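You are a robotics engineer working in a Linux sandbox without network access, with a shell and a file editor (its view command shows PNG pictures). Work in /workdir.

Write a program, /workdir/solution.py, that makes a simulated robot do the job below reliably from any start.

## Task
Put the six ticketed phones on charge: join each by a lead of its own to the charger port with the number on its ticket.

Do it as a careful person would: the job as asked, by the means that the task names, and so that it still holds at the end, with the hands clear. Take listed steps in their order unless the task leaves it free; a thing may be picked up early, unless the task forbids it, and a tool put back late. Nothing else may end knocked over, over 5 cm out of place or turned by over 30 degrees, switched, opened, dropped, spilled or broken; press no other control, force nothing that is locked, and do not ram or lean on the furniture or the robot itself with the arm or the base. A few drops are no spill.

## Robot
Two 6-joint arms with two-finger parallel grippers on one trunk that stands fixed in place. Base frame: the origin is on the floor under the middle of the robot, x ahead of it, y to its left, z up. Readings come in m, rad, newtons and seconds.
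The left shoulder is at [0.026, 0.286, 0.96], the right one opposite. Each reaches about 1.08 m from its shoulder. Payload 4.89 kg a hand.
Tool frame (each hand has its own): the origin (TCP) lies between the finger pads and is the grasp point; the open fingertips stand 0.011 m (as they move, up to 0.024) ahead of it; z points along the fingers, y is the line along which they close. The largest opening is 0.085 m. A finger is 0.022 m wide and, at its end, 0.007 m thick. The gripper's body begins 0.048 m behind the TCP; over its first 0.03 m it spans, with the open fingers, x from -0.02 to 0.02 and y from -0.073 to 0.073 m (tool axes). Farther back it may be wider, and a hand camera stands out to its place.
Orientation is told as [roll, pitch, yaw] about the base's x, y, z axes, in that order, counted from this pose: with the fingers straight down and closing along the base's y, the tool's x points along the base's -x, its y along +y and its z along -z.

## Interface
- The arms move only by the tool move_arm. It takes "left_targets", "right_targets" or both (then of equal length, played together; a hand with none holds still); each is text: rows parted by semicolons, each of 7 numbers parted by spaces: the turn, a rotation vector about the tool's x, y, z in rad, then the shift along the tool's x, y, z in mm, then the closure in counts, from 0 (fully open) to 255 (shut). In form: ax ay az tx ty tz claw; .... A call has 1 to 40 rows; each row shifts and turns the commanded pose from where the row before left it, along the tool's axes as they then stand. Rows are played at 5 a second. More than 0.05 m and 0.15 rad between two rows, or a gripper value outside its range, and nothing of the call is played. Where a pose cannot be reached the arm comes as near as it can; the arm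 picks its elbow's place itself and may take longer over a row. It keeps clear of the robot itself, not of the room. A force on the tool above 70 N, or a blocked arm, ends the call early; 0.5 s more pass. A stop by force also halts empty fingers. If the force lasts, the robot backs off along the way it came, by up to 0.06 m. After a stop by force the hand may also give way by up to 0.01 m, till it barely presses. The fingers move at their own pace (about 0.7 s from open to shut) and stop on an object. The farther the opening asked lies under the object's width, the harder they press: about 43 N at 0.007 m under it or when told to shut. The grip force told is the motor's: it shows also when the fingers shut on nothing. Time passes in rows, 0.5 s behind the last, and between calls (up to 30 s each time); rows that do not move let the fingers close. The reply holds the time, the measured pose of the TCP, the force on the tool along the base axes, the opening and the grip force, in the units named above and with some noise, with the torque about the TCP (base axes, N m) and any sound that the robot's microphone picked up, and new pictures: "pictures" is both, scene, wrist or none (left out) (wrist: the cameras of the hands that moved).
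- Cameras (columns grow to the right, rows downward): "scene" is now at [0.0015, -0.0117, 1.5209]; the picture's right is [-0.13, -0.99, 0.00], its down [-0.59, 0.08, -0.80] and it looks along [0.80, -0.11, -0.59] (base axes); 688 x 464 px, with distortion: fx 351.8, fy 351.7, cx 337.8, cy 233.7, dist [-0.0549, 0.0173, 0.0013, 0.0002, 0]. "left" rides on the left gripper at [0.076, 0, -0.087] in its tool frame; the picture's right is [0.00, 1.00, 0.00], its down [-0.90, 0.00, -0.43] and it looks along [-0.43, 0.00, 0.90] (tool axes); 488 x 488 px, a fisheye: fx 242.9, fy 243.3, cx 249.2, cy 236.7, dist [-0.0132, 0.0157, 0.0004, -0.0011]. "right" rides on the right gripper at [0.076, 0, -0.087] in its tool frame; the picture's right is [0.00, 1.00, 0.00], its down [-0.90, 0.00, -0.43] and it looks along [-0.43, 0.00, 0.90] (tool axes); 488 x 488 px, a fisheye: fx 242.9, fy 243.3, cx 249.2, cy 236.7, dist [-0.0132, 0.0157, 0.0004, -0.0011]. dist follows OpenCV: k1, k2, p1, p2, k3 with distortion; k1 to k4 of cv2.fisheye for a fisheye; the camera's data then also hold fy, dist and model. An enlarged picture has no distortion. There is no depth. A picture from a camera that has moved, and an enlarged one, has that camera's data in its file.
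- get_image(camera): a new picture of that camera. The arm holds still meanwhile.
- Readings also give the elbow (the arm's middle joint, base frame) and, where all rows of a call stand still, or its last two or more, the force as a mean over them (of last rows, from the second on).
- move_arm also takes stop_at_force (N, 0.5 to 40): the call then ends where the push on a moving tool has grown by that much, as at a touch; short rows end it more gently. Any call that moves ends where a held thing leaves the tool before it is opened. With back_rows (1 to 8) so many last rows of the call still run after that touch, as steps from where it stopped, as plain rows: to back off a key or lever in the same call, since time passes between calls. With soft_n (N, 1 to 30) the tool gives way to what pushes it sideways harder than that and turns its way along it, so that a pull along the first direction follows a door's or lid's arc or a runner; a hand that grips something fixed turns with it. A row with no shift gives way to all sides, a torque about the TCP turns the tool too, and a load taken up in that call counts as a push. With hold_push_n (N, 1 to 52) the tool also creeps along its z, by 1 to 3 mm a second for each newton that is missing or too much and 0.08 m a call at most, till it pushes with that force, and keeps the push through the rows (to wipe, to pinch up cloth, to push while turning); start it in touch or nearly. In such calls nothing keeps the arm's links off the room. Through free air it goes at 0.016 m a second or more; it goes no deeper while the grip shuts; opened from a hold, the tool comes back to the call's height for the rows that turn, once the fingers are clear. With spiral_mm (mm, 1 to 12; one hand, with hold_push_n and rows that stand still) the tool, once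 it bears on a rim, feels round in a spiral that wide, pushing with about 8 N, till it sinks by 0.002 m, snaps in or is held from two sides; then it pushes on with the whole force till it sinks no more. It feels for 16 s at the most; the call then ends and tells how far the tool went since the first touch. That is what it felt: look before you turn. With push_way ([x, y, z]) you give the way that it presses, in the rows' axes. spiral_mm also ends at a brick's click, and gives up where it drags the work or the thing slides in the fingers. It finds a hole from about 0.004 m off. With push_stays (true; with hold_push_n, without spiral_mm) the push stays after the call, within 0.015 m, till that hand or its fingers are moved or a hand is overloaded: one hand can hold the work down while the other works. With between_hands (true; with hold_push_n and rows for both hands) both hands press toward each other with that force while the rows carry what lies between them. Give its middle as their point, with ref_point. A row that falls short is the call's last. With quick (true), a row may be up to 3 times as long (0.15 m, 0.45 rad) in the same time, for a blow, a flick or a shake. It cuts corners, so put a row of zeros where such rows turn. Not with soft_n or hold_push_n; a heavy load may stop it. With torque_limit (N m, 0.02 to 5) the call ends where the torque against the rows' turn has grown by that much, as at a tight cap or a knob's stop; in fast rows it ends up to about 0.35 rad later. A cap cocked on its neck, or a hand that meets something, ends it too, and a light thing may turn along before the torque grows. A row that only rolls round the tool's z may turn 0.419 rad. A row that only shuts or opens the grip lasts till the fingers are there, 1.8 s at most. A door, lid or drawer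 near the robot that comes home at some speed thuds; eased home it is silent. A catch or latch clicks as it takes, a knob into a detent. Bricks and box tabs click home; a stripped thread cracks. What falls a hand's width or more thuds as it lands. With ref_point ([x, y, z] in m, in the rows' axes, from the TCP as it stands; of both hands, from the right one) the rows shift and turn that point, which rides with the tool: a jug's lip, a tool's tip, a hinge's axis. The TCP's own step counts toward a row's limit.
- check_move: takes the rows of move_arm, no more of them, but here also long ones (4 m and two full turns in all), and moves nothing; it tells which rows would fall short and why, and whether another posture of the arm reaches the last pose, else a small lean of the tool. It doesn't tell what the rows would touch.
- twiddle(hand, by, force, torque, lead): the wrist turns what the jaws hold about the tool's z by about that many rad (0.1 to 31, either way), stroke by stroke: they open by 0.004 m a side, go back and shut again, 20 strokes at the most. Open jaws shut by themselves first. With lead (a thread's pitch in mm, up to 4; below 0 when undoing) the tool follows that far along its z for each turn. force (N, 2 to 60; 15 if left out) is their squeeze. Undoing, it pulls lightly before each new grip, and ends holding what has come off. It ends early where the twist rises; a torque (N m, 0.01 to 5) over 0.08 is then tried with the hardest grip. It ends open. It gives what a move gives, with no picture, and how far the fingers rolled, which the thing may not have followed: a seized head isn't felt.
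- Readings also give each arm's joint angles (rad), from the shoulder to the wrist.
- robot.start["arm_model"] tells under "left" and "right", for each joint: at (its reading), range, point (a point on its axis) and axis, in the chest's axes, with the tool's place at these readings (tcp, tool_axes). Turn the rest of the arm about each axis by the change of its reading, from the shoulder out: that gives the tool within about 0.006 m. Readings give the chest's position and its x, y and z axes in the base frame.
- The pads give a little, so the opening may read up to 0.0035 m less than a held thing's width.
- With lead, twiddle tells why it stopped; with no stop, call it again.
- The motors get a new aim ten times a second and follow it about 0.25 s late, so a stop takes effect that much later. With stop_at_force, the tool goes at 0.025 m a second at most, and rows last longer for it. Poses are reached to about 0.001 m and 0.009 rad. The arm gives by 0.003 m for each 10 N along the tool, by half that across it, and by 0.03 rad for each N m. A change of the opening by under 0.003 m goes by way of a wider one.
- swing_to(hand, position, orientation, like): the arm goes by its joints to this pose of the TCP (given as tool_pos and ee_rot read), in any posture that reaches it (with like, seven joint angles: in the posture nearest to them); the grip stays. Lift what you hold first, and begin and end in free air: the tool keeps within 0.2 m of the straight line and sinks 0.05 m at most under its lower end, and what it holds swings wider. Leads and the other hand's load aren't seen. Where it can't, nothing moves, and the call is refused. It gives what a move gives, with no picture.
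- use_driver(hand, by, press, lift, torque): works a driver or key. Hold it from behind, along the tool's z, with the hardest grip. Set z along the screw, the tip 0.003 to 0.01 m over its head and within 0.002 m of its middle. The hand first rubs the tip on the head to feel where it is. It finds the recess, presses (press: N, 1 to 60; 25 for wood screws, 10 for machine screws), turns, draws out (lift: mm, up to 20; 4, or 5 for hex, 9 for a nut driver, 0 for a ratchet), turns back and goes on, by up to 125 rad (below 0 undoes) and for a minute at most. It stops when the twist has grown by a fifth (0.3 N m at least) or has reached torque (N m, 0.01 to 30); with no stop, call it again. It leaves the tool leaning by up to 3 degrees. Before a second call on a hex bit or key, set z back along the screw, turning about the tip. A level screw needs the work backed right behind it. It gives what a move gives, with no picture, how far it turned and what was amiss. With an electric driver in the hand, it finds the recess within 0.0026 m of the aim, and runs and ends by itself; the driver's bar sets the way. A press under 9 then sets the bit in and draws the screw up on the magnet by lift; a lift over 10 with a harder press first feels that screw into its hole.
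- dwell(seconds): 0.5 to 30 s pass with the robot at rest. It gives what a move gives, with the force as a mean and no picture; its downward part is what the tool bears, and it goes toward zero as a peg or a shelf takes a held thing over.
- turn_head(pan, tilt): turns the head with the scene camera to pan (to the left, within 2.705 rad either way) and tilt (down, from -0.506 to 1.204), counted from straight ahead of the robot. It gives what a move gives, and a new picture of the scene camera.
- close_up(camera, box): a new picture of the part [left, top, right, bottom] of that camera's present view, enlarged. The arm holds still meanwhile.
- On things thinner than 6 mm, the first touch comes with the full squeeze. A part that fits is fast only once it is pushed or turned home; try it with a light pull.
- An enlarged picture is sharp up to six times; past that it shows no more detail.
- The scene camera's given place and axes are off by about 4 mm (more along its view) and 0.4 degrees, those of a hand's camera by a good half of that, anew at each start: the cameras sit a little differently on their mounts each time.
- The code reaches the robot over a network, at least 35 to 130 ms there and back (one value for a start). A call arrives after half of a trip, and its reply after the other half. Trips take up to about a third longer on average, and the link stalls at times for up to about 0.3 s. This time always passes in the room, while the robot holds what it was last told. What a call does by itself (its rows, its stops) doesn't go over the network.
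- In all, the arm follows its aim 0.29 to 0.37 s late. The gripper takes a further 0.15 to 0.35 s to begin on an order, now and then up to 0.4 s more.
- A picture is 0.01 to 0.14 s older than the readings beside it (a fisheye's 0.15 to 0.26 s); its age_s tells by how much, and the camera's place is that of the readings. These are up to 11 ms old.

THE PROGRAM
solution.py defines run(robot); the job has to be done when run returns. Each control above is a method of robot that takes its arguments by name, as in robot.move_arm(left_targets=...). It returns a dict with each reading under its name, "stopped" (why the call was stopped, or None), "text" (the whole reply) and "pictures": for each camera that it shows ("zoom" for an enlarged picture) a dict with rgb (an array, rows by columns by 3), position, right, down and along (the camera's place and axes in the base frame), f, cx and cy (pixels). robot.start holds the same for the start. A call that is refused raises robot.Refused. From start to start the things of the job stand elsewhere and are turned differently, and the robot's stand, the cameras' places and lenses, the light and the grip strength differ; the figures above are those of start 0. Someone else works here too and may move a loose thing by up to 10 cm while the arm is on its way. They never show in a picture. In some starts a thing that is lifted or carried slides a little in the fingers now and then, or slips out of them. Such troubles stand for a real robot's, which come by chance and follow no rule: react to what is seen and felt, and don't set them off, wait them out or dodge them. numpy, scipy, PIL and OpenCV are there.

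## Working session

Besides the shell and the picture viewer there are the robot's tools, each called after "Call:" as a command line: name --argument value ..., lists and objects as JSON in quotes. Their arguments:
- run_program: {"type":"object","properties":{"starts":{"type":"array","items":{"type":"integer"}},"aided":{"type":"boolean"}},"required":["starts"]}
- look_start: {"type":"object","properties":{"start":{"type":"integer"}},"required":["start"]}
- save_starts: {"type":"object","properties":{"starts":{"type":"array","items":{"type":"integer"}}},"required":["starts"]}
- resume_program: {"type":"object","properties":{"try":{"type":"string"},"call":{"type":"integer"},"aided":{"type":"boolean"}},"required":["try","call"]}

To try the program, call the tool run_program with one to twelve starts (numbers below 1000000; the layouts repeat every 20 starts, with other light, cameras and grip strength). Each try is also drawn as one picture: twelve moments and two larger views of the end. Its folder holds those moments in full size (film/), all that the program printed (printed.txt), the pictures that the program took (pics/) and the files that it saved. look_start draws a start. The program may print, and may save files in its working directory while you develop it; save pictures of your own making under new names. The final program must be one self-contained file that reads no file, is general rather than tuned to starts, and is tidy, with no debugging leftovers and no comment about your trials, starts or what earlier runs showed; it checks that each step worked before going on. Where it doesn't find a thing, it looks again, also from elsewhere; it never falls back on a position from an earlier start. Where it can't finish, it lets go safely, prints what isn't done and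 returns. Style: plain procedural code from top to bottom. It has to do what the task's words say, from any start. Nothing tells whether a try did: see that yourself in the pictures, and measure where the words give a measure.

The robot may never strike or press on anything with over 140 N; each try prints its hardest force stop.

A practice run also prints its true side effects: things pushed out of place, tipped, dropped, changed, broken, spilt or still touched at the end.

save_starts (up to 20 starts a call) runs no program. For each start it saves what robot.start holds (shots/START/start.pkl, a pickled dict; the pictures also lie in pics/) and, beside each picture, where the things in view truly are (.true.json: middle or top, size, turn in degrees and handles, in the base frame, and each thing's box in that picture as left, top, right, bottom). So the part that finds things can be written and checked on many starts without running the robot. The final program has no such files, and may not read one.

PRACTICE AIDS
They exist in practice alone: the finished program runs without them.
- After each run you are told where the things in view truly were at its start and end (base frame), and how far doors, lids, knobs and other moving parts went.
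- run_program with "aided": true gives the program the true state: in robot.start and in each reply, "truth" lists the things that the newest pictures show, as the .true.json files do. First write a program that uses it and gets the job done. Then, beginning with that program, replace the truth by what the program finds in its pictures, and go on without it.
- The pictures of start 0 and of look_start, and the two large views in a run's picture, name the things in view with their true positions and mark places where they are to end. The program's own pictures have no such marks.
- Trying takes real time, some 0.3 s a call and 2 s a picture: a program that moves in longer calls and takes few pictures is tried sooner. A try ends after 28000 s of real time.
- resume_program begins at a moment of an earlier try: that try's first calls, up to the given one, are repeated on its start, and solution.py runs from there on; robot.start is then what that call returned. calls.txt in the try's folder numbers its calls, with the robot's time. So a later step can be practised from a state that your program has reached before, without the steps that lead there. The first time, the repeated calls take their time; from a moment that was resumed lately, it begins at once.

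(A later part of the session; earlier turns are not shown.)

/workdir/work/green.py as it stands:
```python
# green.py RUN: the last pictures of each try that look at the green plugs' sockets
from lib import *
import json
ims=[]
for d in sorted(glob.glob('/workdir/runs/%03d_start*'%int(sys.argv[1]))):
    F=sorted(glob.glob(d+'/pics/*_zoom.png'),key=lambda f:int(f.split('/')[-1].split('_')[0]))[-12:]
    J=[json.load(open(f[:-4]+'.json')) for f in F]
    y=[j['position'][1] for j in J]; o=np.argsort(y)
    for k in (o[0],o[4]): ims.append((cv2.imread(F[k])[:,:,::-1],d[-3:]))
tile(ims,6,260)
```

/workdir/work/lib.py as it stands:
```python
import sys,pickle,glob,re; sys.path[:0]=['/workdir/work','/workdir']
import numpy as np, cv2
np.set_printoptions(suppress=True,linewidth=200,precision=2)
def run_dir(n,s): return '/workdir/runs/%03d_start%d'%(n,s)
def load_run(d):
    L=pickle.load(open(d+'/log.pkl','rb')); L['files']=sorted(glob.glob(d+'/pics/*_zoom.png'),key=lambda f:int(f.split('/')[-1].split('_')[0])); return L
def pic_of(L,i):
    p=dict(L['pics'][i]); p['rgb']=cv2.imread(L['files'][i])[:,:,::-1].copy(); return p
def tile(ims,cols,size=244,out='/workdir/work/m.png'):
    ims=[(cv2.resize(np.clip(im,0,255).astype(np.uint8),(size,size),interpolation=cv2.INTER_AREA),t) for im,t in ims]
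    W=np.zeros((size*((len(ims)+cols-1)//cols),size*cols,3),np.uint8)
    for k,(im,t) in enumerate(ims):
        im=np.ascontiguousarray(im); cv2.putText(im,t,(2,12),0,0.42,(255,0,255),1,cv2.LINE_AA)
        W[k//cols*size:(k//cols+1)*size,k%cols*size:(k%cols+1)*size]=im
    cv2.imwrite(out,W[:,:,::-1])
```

View /workdir/work/m.png

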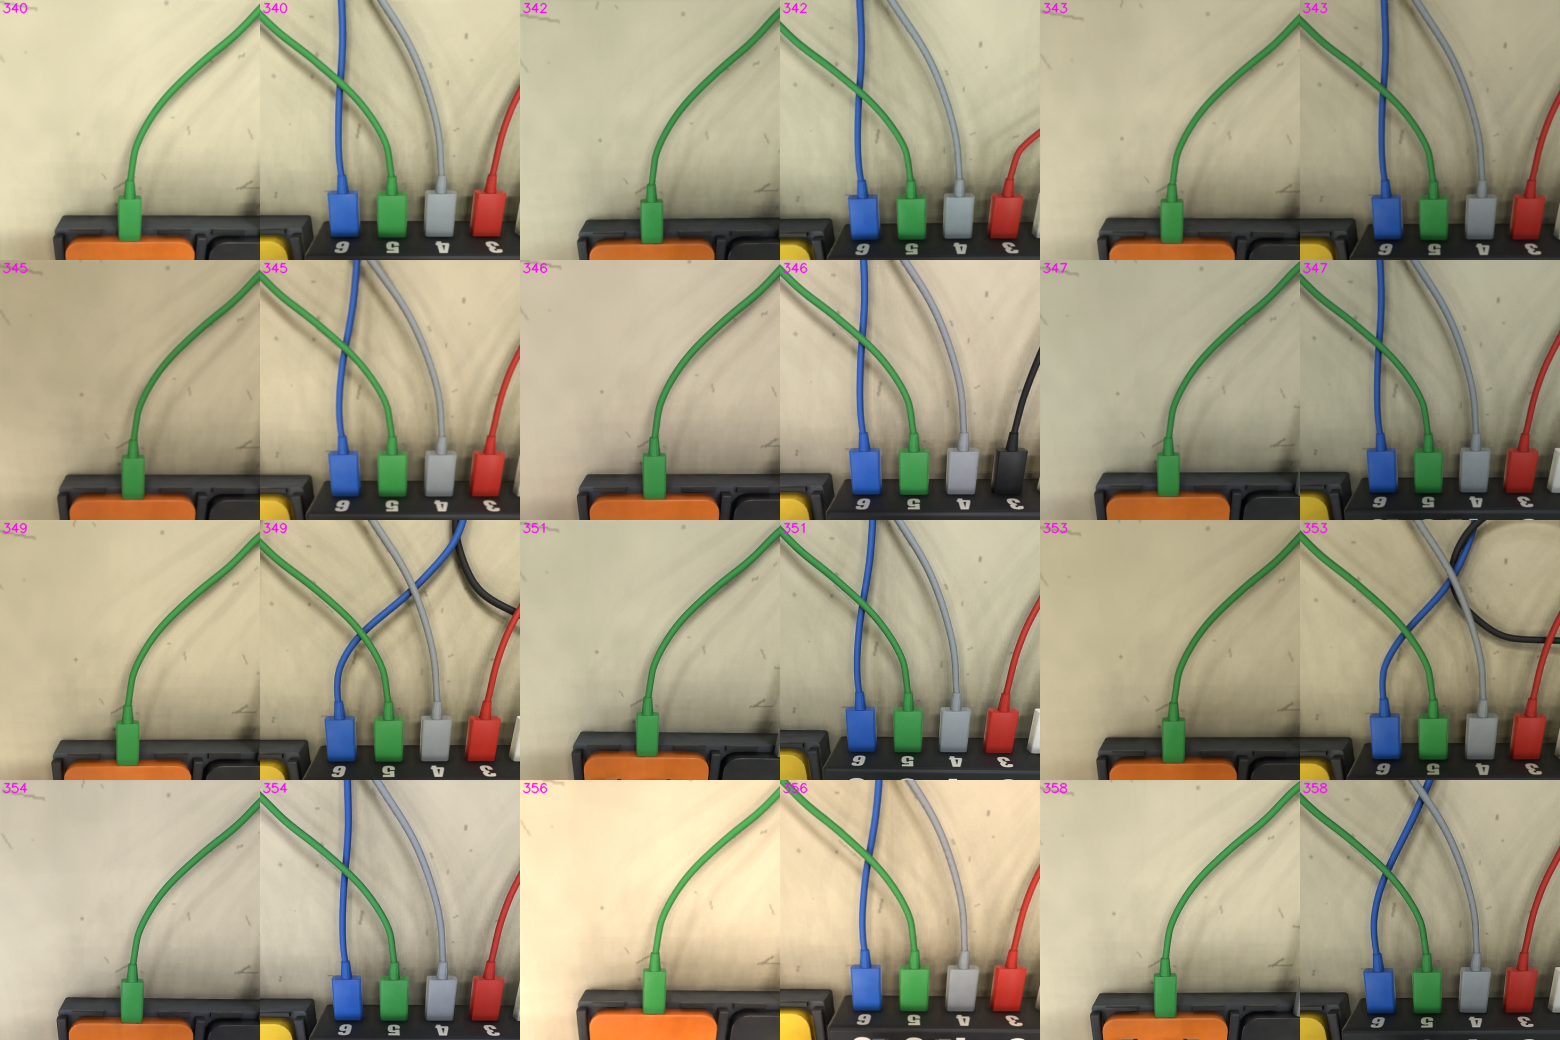

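Call:
run_program --starts '[361,364,368,370,372,375,377,379,392,399,384,388]'

```text
start 361: the program ran to its end; ended at 721 s after 416 calls; force stops 0; side effects: none; picture: runs/025_start361/film.png
truly, at the start (base frame, m): white charging lead middle [0.511, 0.23, 0.742]; large white plug middle [0.593, 0.164, 0.744], turned -112.0 degrees; small white plug middle [0.615, 0.22, 0.743], turned -112.0 degrees; red charging lead middle [0.471, 0.009, 0.744]; large red plug middle [0.572, 0.041, 0.744], turned -55.0 degrees; small red plug middle [0.539, 0.089, 0.743], turned -56.0 degrees; black charging lead middle [0.455, -0.006, 0.743]; large black plug middle [0.541, -0.066, 0.744], turned -105.0 degrees; small black plug middle [0.559, -0.008, 0.744], turned -107.0 degrees; blue charging lead middle [0.495, -0.143, 0.742]; large blue plug middle [0.594, -0.11, 0.744], turned -88.0 degrees; small blue plug middle [0.595, -0.17, 0.743], turned -88.0 degrees; grey charging lead middle [0.514, -0.258, 0.743]; large grey plug middle [0.606, -0.218, 0.744], turned -75.0 degrees; small grey plug middle [0.62, -0.276, 0.743], turned -75.0 degrees; green charging lead middle [0.439, -0.25, 0.742]
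truly, at the end (base frame, m): white charging lead middle [0.575, 0.082, 0.756]; large white plug middle [0.653, -0.046, 0.762], turned -90.0 degrees; small white plug middle [0.653, 0.208, 0.764], turned -90.0 degrees; red charging lead middle [0.563, 0.029, 0.753]; large red plug middle [0.653, -0.072, 0.762], turned -90.0 degrees; small red plug middle [0.653, 0.128, 0.764], turned -90.0 degrees; black charging lead middle [0.553, 0.017, 0.75]; large black plug middle [0.653, -0.02, 0.762], turned -90.0 degrees; small black plug middle [0.653, 0.048, 0.764], turned -90.0 degrees; blue charging lead middle [0.554, -0.187, 0.75]; large blue plug middle [0.653, -0.15, 0.762], turned -90.0 degrees; small blue plug middle [0.653, -0.218, 0.764], turned -90.0 degrees; grey charging lead middle [0.563, -0.195, 0.753]; large grey plug middle [0.653, -0.098, 0.762], turned -90.0 degrees; small grey plug middle [0.653, -0.298, 0.764], turned -90.0 degrees; green charging lead middle [0.574, -0.252, 0.754]

start 364: the program ran to its end; ended at 998 s after 542 calls; force stops 0; side effects: none; picture: runs/025_start364/film.png
truly, at the start (base frame, m): white charging lead middle [0.506, 0.223, 0.74]; large white plug middle [0.607, 0.193, 0.744], turned -90.0 degrees; small white plug middle [0.606, 0.253, 0.743], turned -90.0 degrees; red charging lead middle [0.61, 0.235, 0.745]; large red plug middle [0.7, 0.181, 0.744], turned -105.0 degrees; small red plug middle [0.714, 0.24, 0.743], turned -105.0 degrees; black charging lead middle [0.57, 0.02, 0.742]; large black plug middle [0.673, 0.039, 0.744], turned -61.0 degrees; small black plug middle [0.646, 0.093, 0.743], turned -64.0 degrees; blue charging lead middle [0.593, -0.043, 0.744];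 large blue plug middle [0.699, -0.029, 0.744], turned -96.0 degrees; small blue plug middle [0.686, -0.087, 0.743], turned -100.0 degrees; grey charging lead middle [0.614, -0.162, 0.742]; large grey plug middle [0.715, -0.131, 0.744], turned -89.0 degrees; small grey plug middle [0.714, -0.191, 0.743], turned -89.0 degrees; green charging lead middle [0.548, -0.315, 0.742]
truly, at the end (base frame, m): white charging lead middle [0.675, 0.179, 0.754]; large white plug middle [0.752, 0.055, 0.763], turned -91.0 degrees; small white plug middle [0.753, 0.308, 0.765], turned -89.0 degrees; red charging lead middle [0.671, 0.149, 0.752]; large red plug middle [0.753, 0.028, 0.762], turned -90.0 degrees; small red plug middle [0.753, 0.228, 0.764], turned -90.0 degrees; black charging lead middle [0.654, 0.116, 0.75]; large black plug middle [0.753, 0.08, 0.762], turned -91.0 degrees; small black plug middle [0.753, 0.148, 0.764], turned -90.0 degrees; blue charging lead middle [0.654, -0.087, 0.75]; large blue plug middle [0.753, -0.05, 0.762], turned -90.0 degrees; small blue plug middle [0.753, -0.118, 0.764], turned -90.0 degrees; grey charging lead middle [0.663, -0.098, 0.753]; large grey plug middle [0.753, 0.002, 0.762], turned -90.0 degrees; small grey plug middle [0.753, -0.198, 0.764], turned -90.0 degrees; green charging lead middle [0.674, -0.151, 0.756]

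start 368: the program ran to its end; ended at 787 s after 458 calls; force stops 0; side effects: none; picture: runs/025_start368/film.png
truly, at the start (base frame, m): white charging lead middle [0.597, 0.213, 0.743]; large white plug middle [0.703, 0.215, 0.744], turned -72.0 degrees; small white plug middle [0.683, 0.273, 0.743], turned -74.0 degrees; red charging lead middle [0.595, 0.16, 0.743]; large red plug middle [0.688, 0.109, 0.744], turned -102.0 degrees; small red plug middle [0.698, 0.169, 0.744], turned -102.0 degrees; black charging lead middle [0.591, -0.032, 0.743]; large black plug middle [0.696, 0.011, 0.744], turned -55.0 degrees; small black plug middle [0.64, 0.053, 0.743], turned -50.0 degrees; blue charging lead middle [0.59, -0.058, 0.743]; large blue plug middle [0.694, -0.045, 0.745], turned -94.0 degrees; small blue plug middle [0.685, -0.103, 0.743], turned -99.0 degrees; grey charging lead middle [0.547, -0.233, 0.742]; large grey plug middle [0.641, -0.186, 0.744], turned -80.0 degrees; small grey plug middle [0.651, -0.245, 0.743], turned -80.0 degrees; green charging lead middle [0.618, -0.356, 0.742]
truly, at the end (base frame, m): white charging lead middle [0.686, 0.135, 0.761]; large white plug middle [0.753, 0.004, 0.762], turned -90.0 degrees; small white plug middle [0.753, 0.258, 0.764], turned -90.0 degrees; red charging lead middle [0.685, 0.067, 0.756]; large red plug middle [0.753, -0.022, 0.762], turned -90.0 degrees; small red plug middle [0.752, 0.176, 0.764], turned -87.0 degrees; black charging lead middle [0.671, 0.023, 0.749]; large black plug middle [0.753, 0.03, 0.762], turned -90.0 degrees; small black plug middle [0.753, 0.098, 0.764], turned -90.0 degrees; blue charging lead middle [0.665, -0.099, 0.751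]; large blue plug middle [0.753, -0.1, 0.762], turned -90.0 degrees; small blue plug middle [0.753, -0.168, 0.764], turned -90.0 degrees; grey charging lead middle [0.663, -0.148, 0.752]; large grey plug middle [0.753, -0.048, 0.762], turned -90.0 degrees; small grey plug middle [0.753, -0.248, 0.764], turned -90.0 degrees; green charging lead middle [0.674, -0.201, 0.755]

start 370: the program ran to its end; ended at 780 s after 445 calls; force stops 0; side effects: none; picture: runs/025_start370/film.png
truly, at the start (base frame, m): white charging lead middle [0.417, 0.292, 0.741]; large white plug middle [0.515, 0.253, 0.744], turned -95.0 degrees; small white plug middle [0.519, 0.313, 0.743], turned -95.0 degrees; red charging lead middle [0.508, 0.119, 0.743]; large red plug middle [0.61, 0.148, 0.744], turned -59.0 degrees; small red plug middle [0.576, 0.198, 0.743], turned -57.0 degrees; black charging lead middle [0.51, 0.054, 0.744]; large black plug middle [0.612, 0.031, 0.744], turned -87.0 degrees; small black plug middle [0.608, 0.091, 0.744], turned -87.0 degrees; blue charging lead middle [0.488, 0.009, 0.743]; large blue plug middle [0.593, -0.012, 0.745], turned -115.0 degrees; small blue plug middle [0.563, -0.063, 0.743], turned -117.0 degrees; grey charging lead middle [0.482, -0.142, 0.742]; large grey plug middle [0.585, -0.117, 0.744], turned -93.0 degrees; small grey plug middle [0.581, -0.177, 0.743], turned -93.0 degrees; green charging lead middle [0.424, -0.238, 0.742]
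truly, at the end (base frame, m): white charging lead middle [0.575, 0.181, 0.755]; large white plug middle [0.653, 0.054, 0.762], turned -90.0 degrees; small white plug middle [0.653, 0.308, 0.764], turned -90.0 degrees; red charging lead middle [0.575, 0.127, 0.753]; large red plug middle [0.653, 0.028, 0.762], turned -90.0 degrees; small red plug middle [0.653, 0.228, 0.764], turned -90.0 degrees; black charging lead middle [0.581, 0.069, 0.751]; large black plug middle [0.653, 0.08, 0.762], turned -90.0 degrees; small black plug middle [0.653, 0.147, 0.764], turned -89.0 degrees; blue charging lead middle [0.568, -0.046, 0.751]; large blue plug middle [0.653, -0.05, 0.762], turned -90.0 degrees; small blue plug middle [0.653, -0.118, 0.764], turned -90.0 degrees; grey charging lead middle [0.563, -0.098, 0.751]; large grey plug middle [0.653, 0.002, 0.762], turned -91.0 degrees; small grey plug middle [0.653, -0.198, 0.764], turned -90.0 degrees; green charging lead middle [0.574, -0.151, 0.754]

start 372: the program ran to its end; ended at 835 s after 473 calls; force stops 0; side effects: none; picture: runs/025_start372/film.png
truly, at the start (base frame, m): white charging lead middle [0.516, 0.345, 0.742]; large white plug middle [0.612, 0.3, 0.744], turned -99.0 degrees; small white plug middle [0.619, 0.359, 0.743], turned -99.0 degrees; red charging lead middle [0.49, 0.178, 0.742]; large red plug middle [0.588, 0.139, 0.744], turned -95.0 degrees; small red plug middle [0.592, 0.198, 0.743], turned -95.0 degrees; black charging lead middle [0.509, 0.054, 0.742]; large black plug middle [0.61, 0.025, 0.744], turned -89.0 degrees; small black plug middle [0.609, 0.085, 0.743], turned -90.0 degrees; blue charging lead middle [0.519, -0.072, 0.745]; large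 blue plug middle [0.607, -0.015, 0.744], turned -75.0 degrees; small blue plug middle [0.622, -0.073, 0.743], turned -75.0 degrees; grey charging lead middle [0.448, -0.085, 0.742]; large grey plug middle [0.543, -0.041, 0.744], turned -82.0 degrees; small grey plug middle [0.551, -0.1, 0.743], turned -82.0 degrees; green charging lead middle [0.52, -0.228, 0.742]
truly, at the end (base frame, m): white charging lead middle [0.574, 0.181, 0.756]; large white plug middle [0.653, 0.054, 0.762], turned -90.0 degrees; small white plug middle [0.653, 0.308, 0.764], turned -90.0 degrees; red charging lead middle [0.563, 0.128, 0.753]; large red plug middle [0.653, 0.028, 0.762], turned -90.0 degrees; small red plug middle [0.653, 0.228, 0.764], turned -90.0 degrees; black charging lead middle [0.554, 0.117, 0.75]; large black plug middle [0.653, 0.08, 0.762], turned -90.0 degrees; small black plug middle [0.653, 0.148, 0.764], turned -90.0 degrees; blue charging lead middle [0.557, -0.099, 0.749]; large blue plug middle [0.653, -0.05, 0.762], turned -90.0 degrees; small blue plug middle [0.653, -0.119, 0.764], turned -89.0 degrees; grey charging lead middle [0.563, -0.099, 0.752]; large grey plug middle [0.653, 0.002, 0.762], turned -90.0 degrees; small grey plug middle [0.653, -0.198, 0.765], turned -91.0 degrees; green charging lead middle [0.574, -0.152, 0.756]

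start 375: the program ran to its end; ended at 751 s after 445 calls; force stops 0; side effects: none; picture: runs/025_start375/film.png
truly, at the start (base frame, m): white charging lead middle [0.437, 0.287, 0.742]; large white plug middle [0.51, 0.21, 0.744], turned -120.0 degrees; small white plug middle [0.539, 0.263, 0.743], turned -120.0 degrees; red charging lead middle [0.469, 0.178, 0.742]; large red plug middle [0.555, 0.12, 0.744], turned -111.0 degrees; small red plug middle [0.576, 0.177, 0.743], turned -111.0 degrees; black charging lead middle [0.463, -0.007, 0.743]; large black plug middle [0.561, -0.022, 0.745], turned -77.0 degrees; small black plug middle [0.562, 0.038, 0.743], turned -82.0 degrees; blue charging lead middle [0.499, -0.088, 0.744]; large blue plug middle [0.601, -0.064, 0.744], turned -90.0 degrees; small blue plug middle [0.597, -0.123, 0.743], turned -94.0 degrees; grey charging lead middle [0.492, -0.178, 0.742]; large grey plug middle [0.597, -0.17, 0.744], turned -102.0 degrees; small grey plug middle [0.584, -0.228, 0.743], turned -102.0 degrees; green charging lead middle [0.47, -0.348, 0.742]
truly, at the end (base frame, m): white charging lead middle [0.575, 0.131, 0.755]; large white plug middle [0.653, 0.004, 0.762], turned -90.0 degrees; small white plug middle [0.653, 0.258, 0.764], turned -90.0 degrees; red charging lead middle [0.563, 0.075, 0.751]; large red plug middle [0.653, -0.022, 0.762], turned -90.0 degrees; small red plug middle [0.653, 0.178, 0.764], turned -90.0 degrees; black charging lead middle [0.563, 0.033, 0.75]; large black plug middle [0.653, 0.03, 0.762], turned -90.0 degrees; small black plug middle [0.653, 0.098, 0.764], turned -90.0 degrees; blue charging lead middle [0.574, -0.089, 0.751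]; large blue plug middle [0.653, -0.1, 0.762], turned -90.0 degrees; small blue plug middle [0.653, -0.168, 0.764], turned -90.0 degrees; grey charging lead middle [0.563, -0.149, 0.751]; large grey plug middle [0.653, -0.048, 0.762], turned -90.0 degrees; small grey plug middle [0.653, -0.248, 0.764], turned -90.0 degrees; green charging lead middle [0.574, -0.202, 0.754]

start 377: the program ran to its end; ended at 764 s after 436 calls; force stops 0; side effects: none; picture: runs/025_start377/film.png
truly, at the start (base frame, m): white charging lead middle [0.549, 0.302, 0.742]; large white plug middle [0.651, 0.272, 0.744], turned -90.0 degrees; small white plug middle [0.649, 0.332, 0.743], turned -90.0 degrees; red charging lead middle [0.563, 0.172, 0.743]; large red plug middle [0.66, 0.095, 0.744], turned -115.0 degrees; small red plug middle [0.656, 0.194, 0.743], turned -111.0 degrees; black charging lead middle [0.612, 0.122, 0.742]; large black plug middle [0.701, 0.066, 0.744], turned -107.0 degrees; small black plug middle [0.716, 0.124, 0.743], turned -107.0 degrees; blue charging lead middle [0.584, -0.004, 0.742]; large blue plug middle [0.689, -0.002, 0.744], turned -105.0 degrees; small blue plug middle [0.672, -0.06, 0.743], turned -105.0 degrees; grey charging lead middle [0.57, -0.106, 0.742]; large grey plug middle [0.675, -0.102, 0.744], turned -104.0 degrees; small grey plug middle [0.659, -0.16, 0.743], turned -104.0 degrees; green charging lead middle [0.592, -0.335, 0.742]
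truly, at the end (base frame, m): white charging lead middle [0.674, 0.182, 0.756]; large white plug middle [0.753, 0.054, 0.762], turned -90.0 degrees; small white plug middle [0.753, 0.308, 0.764], turned -90.0 degrees; red charging lead middle [0.662, 0.129, 0.752]; large red plug middle [0.753, 0.028, 0.761], turned -90.0 degrees; small red plug middle [0.753, 0.228, 0.764], turned -90.0 degrees; black charging lead middle [0.654, 0.117, 0.75]; large black plug middle [0.753, 0.08, 0.762], turned -90.0 degrees; small black plug middle [0.753, 0.148, 0.764], turned -90.0 degrees; blue charging lead middle [0.654, -0.084, 0.75]; large blue plug middle [0.753, -0.05, 0.762], turned -90.0 degrees; small blue plug middle [0.753, -0.118, 0.764], turned -90.0 degrees; grey charging lead middle [0.663, -0.098, 0.752]; large grey plug middle [0.753, 0.002, 0.761], turned -90.0 degrees; small grey plug middle [0.753, -0.198, 0.764], turned -90.0 degrees; green charging lead middle [0.674, -0.151, 0.756]

start 379: the program ran to its end; ended at 782 s after 429 calls; force stops 0; side effects: none; picture: runs/025_start379/film.png
truly, at the start (base frame, m): white charging lead middle [0.508, 0.211, 0.742]; large white plug middle [0.598, 0.157, 0.744], turned -105.0 degrees; small white plug middle [0.612, 0.215, 0.743], turned -105.0 degrees; red charging lead middle [0.564, 0.151, 0.743]; large red plug middle [0.64, 0.077, 0.744], turned -114.0 degrees; small red plug middle [0.663, 0.133, 0.743], turned -114.0 degrees; black charging lead middle [0.541, 0.011, 0.743]; large black plug middle [0.617, -0.046, 0.745], turned -102.0 degrees; small black plug middle [0.653, 0.003, 0.743], turned -108.0 degrees; blue charging lead middle [0.548, -0.078, 0.743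]; large blue plug middle [0.649, -0.1, 0.744], turned -118.0 degrees; small blue plug middle [0.623, -0.153, 0.743], turned -120.0 degrees; grey charging lead middle [0.472, -0.196, 0.741]; large grey plug middle [0.564, -0.145, 0.744], turned -78.0 degrees; small grey plug middle [0.576, -0.204, 0.743], turned -78.0 degrees; green charging lead middle [0.551, -0.275, 0.742]
truly, at the end (base frame, m): white charging lead middle [0.625, 0.081, 0.753]; large white plug middle [0.703, -0.046, 0.763], turned -91.0 degrees; small white plug middle [0.703, 0.208, 0.764], turned -90.0 degrees; red charging lead middle [0.613, 0.032, 0.752]; large red plug middle [0.703, -0.072, 0.762], turned -90.0 degrees; small red plug middle [0.703, 0.128, 0.764], turned -90.0 degrees; black charging lead middle [0.612, -0.014, 0.75]; large black plug middle [0.703, -0.02, 0.762], turned -90.0 degrees; small black plug middle [0.703, 0.048, 0.764], turned -90.0 degrees; blue charging lead middle [0.627, -0.136, 0.752]; large blue plug middle [0.703, -0.15, 0.762], turned -90.0 degrees; small blue plug middle [0.703, -0.218, 0.764], turned -90.0 degrees; grey charging lead middle [0.613, -0.198, 0.751]; large grey plug middle [0.703, -0.098, 0.762], turned -90.0 degrees; small grey plug middle [0.703, -0.298, 0.764], turned -90.0 degrees; green charging lead middle [0.624, -0.251, 0.754]

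start 392: the program ran to its end; ended at 939 s after 536 calls; force stops 0; side effects: none; picture: runs/025_start392/film.png
truly, at the start (base frame, m): white charging lead middle [0.516, 0.345, 0.742]; large white plug middle [0.612, 0.3, 0.744], turned -99.0 degrees; small white plug middle [0.619, 0.359, 0.743], turned -99.0 degrees; red charging lead middle [0.49, 0.178, 0.742]; large red plug middle [0.588, 0.139, 0.744], turned -95.0 degrees; small red plug middle [0.592, 0.198, 0.743], turned -95.0 degrees; black charging lead middle [0.509, 0.054, 0.742]; large black plug middle [0.61, 0.025, 0.744], turned -89.0 degrees; small black plug middle [0.609, 0.085, 0.743], turned -90.0 degrees; blue charging lead middle [0.519, -0.072, 0.745]; large blue plug middle [0.607, -0.015, 0.744], turned -75.0 degrees; small blue plug middle [0.622, -0.073, 0.743], turned -75.0 degrees; grey charging lead middle [0.448, -0.085, 0.742]; large grey plug middle [0.543, -0.041, 0.744], turned -82.0 degrees; small grey plug middle [0.551, -0.1, 0.743], turned -82.0 degrees; green charging lead middle [0.52, -0.228, 0.742]
truly, at the end (base frame, m): white charging lead middle [0.574, 0.181, 0.756]; large white plug middle [0.653, 0.054, 0.762], turned -90.0 degrees; small white plug middle [0.653, 0.308, 0.764], turned -90.0 degrees; red charging lead middle [0.562, 0.129, 0.753]; large red plug middle [0.653, 0.028, 0.762], turned -90.0 degrees; small red plug middle [0.653, 0.228, 0.764], turned -90.0 degrees; black charging lead middle [0.554, 0.117, 0.75]; large black plug middle [0.653, 0.08, 0.762], turned -90.0 degrees; small black plug middle [0.653, 0.148, 0.764], turned -90.0 degrees; blue charging lead middle [0.555, -0.087, 0.75]; large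 blue plug middle [0.653, -0.05, 0.762], turned -90.0 degrees; small blue plug middle [0.653, -0.118, 0.764], turned -90.0 degrees; grey charging lead middle [0.564, -0.092, 0.752]; large grey plug middle [0.653, 0.002, 0.762], turned -90.0 degrees; small grey plug middle [0.653, -0.198, 0.764], turned -91.0 degrees; green charging lead middle [0.574, -0.152, 0.757]

start 399: the program ran to its end; ended at 762 s after 425 calls; force stops 0; side effects: none; picture: runs/025_start399/film.png
truly, at the start (base frame, m): white charging lead middle [0.508, 0.212, 0.742]; large white plug middle [0.598, 0.157, 0.744], turned -104.0 degrees; small white plug middle [0.612, 0.216, 0.743], turned -105.0 degrees; red charging lead middle [0.564, 0.151, 0.743]; large red plug middle [0.64, 0.077, 0.744], turned -114.0 degrees; small red plug middle [0.663, 0.133, 0.743], turned -114.0 degrees; black charging lead middle [0.541, 0.011, 0.743]; large black plug middle [0.617, -0.046, 0.745], turned -102.0 degrees; small black plug middle [0.653, 0.003, 0.743], turned -108.0 degrees; blue charging lead middle [0.548, -0.078, 0.743]; large blue plug middle [0.649, -0.1, 0.744], turned -118.0 degrees; small blue plug middle [0.623, -0.153, 0.743], turned -120.0 degrees; grey charging lead middle [0.472, -0.196, 0.741]; large grey plug middle [0.564, -0.145, 0.744], turned -78.0 degrees; small grey plug middle [0.576, -0.204, 0.743], turned -78.0 degrees; green charging lead middle [0.551, -0.275, 0.742]
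truly, at the end (base frame, m): white charging lead middle [0.625, 0.081, 0.753]; large white plug middle [0.703, -0.046, 0.763], turned -90.0 degrees; small white plug middle [0.703, 0.208, 0.764], turned -90.0 degrees; red charging lead middle [0.613, 0.032, 0.752]; large red plug middle [0.703, -0.072, 0.762], turned -90.0 degrees; small red plug middle [0.703, 0.128, 0.764], turned -90.0 degrees; black charging lead middle [0.612, -0.014, 0.75]; large black plug middle [0.703, -0.02, 0.762], turned -90.0 degrees; small black plug middle [0.703, 0.048, 0.764], turned -90.0 degrees; blue charging lead middle [0.626, -0.136, 0.751]; large blue plug middle [0.703, -0.15, 0.762], turned -90.0 degrees; small blue plug middle [0.703, -0.218, 0.764], turned -90.0 degrees; grey charging lead middle [0.613, -0.198, 0.751]; large grey plug middle [0.703, -0.098, 0.762], turned -90.0 degrees; small grey plug middle [0.703, -0.297, 0.764], turned -90.0 degrees; green charging lead middle [0.624, -0.251, 0.754]

start 384: the program ran to its end; ended at 866 s after 486 calls; force stops 0; side effects: none; picture: runs/025_start384/film.png
truly, at the start (base frame, m): white charging lead middle [0.506, 0.223, 0.74]; large white plug middle [0.607, 0.193, 0.744], turned -90.0 degrees; small white plug middle [0.606, 0.253, 0.743], turned -90.0 degrees; red charging lead middle [0.61, 0.235, 0.745]; large red plug middle [0.7, 0.181, 0.744], turned -105.0 degrees; small red plug middle [0.714, 0.24, 0.743], turned -105.0 degrees; black charging lead middle [0.57, 0.02, 0.742]; large black plug middle [0.673, 0.039, 0.744], turned -61.0 degrees; small black plug middle [0.646, 0.093, 0.743], turned -64.0 degrees; blue charging lead middle [0.593, -0.043, 0.744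]; large blue plug middle [0.699, -0.029, 0.744], turned -96.0 degrees; small blue plug middle [0.686, -0.087, 0.743], turned -100.0 degrees; grey charging lead middle [0.614, -0.162, 0.742]; large grey plug middle [0.715, -0.131, 0.744], turned -89.0 degrees; small grey plug middle [0.714, -0.191, 0.743], turned -89.0 degrees; green charging lead middle [0.548, -0.315, 0.742]
truly, at the end (base frame, m): white charging lead middle [0.677, 0.18, 0.757]; large white plug middle [0.753, 0.054, 0.763], turned -91.0 degrees; small white plug middle [0.753, 0.308, 0.764], turned -90.0 degrees; red charging lead middle [0.667, 0.128, 0.754]; large red plug middle [0.753, 0.028, 0.762], turned -89.0 degrees; small red plug middle [0.753, 0.228, 0.764], turned -90.0 degrees; black charging lead middle [0.654, 0.115, 0.75]; large black plug middle [0.753, 0.08, 0.762], turned -91.0 degrees; small black plug middle [0.753, 0.148, 0.764], turned -90.0 degrees; blue charging lead middle [0.654, -0.087, 0.75]; large blue plug middle [0.753, -0.05, 0.762], turned -90.0 degrees; small blue plug middle [0.753, -0.117, 0.764], turned -90.0 degrees; grey charging lead middle [0.663, -0.098, 0.753]; large grey plug middle [0.753, 0.002, 0.762], turned -90.0 degrees; small grey plug middle [0.753, -0.197, 0.764], turned -90.0 degrees; green charging lead middle [0.674, -0.151, 0.756]

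start 388: the program ran to its end; ended at 838 s after 483 calls; force stops 0; side effects: none; picture: runs/025_start388/film.png
truly, at the start (base frame, m): white charging lead middle [0.597, 0.213, 0.743]; large white plug middle [0.703, 0.215, 0.744], turned -72.0 degrees; small white plug middle [0.683, 0.273, 0.743], turned -74.0 degrees; red charging lead middle [0.595, 0.16, 0.743]; large red plug middle [0.688, 0.109, 0.744], turned -101.0 degrees; small red plug middle [0.698, 0.169, 0.744], turned -102.0 degrees; black charging lead middle [0.591, -0.032, 0.743]; large black plug middle [0.696, 0.011, 0.744], turned -55.0 degrees; small black plug middle [0.64, 0.054, 0.743], turned -50.0 degrees; blue charging lead middle [0.59, -0.058, 0.743]; large blue plug middle [0.694, -0.044, 0.745], turned -94.0 degrees; small blue plug middle [0.685, -0.103, 0.743], turned -99.0 degrees; grey charging lead middle [0.547, -0.233, 0.742]; large grey plug middle [0.641, -0.185, 0.744], turned -80.0 degrees; small grey plug middle [0.651, -0.245, 0.743], turned -80.0 degrees; green charging lead middle [0.618, -0.356, 0.742]
truly, at the end (base frame, m): white charging lead middle [0.687, 0.135, 0.76]; large white plug middle [0.753, 0.004, 0.763], turned -90.0 degrees; small white plug middle [0.753, 0.258, 0.764], turned -90.0 degrees; red charging lead middle [0.686, 0.069, 0.755]; large red plug middle [0.753, -0.022, 0.762], turned -90.0 degrees; small red plug middle [0.752, 0.177, 0.764], turned -89.0 degrees; black charging lead middle [0.672, 0.021, 0.749]; large black plug middle [0.753, 0.03, 0.762], turned -90.0 degrees; small black plug middle [0.753, 0.098, 0.763], turned -90.0 degrees; blue charging lead middle [0.664, -0.1, 0.75];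 large blue plug middle [0.753, -0.099, 0.762], turned -90.0 degrees; small blue plug middle [0.753, -0.168, 0.764], turned -90.0 degrees; grey charging lead middle [0.663, -0.148, 0.751]; large grey plug middle [0.753, -0.048, 0.762], turned -90.0 degrees; small grey plug middle [0.753, -0.248, 0.764], turned -90.0 degrees; green charging lead middle [0.674, -0.201, 0.754]
```

```bash
cd /workdir/work; wc -c ../runs/02[45]_*/printed.txt | tail -1; cat ../runs/025_*/printed.txt | head; md5sum ../solution.py final_024.py ../runs/02[45]_*/solution.py | cut -d' ' -f1 | sort | uniq -c; sed -n 100,106p ../runs/025_start364/calls.txt; grep -il "thud\|pop" ../runs/02[45]_*/calls.txt; python3 green.py 25
```

```text
0 total
     26 b3dd66217e27a590d0b71fc31b80f71a
100 209.3 s move_arm
101 211.2 s move_arm
102 211.3 s close_up
103 215.8 s move_arm
104 215.9 s close_up
105 217.7 s move_arm
106 219.9 s move_arm
```

View /workdir/work/m.png

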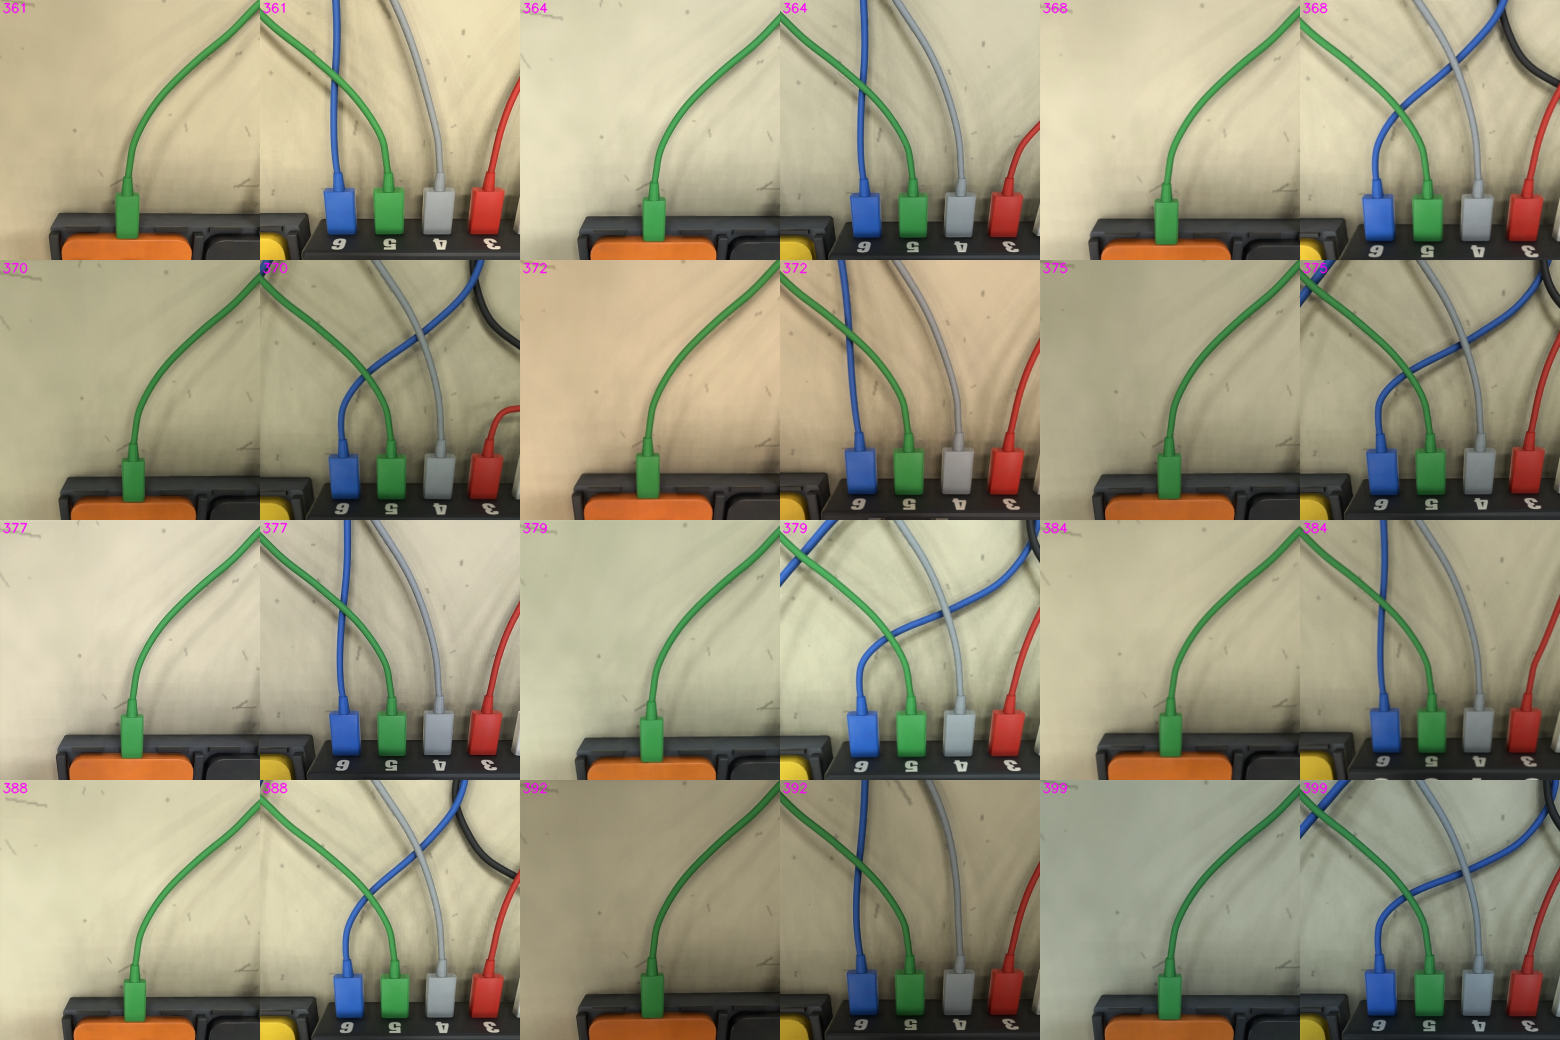

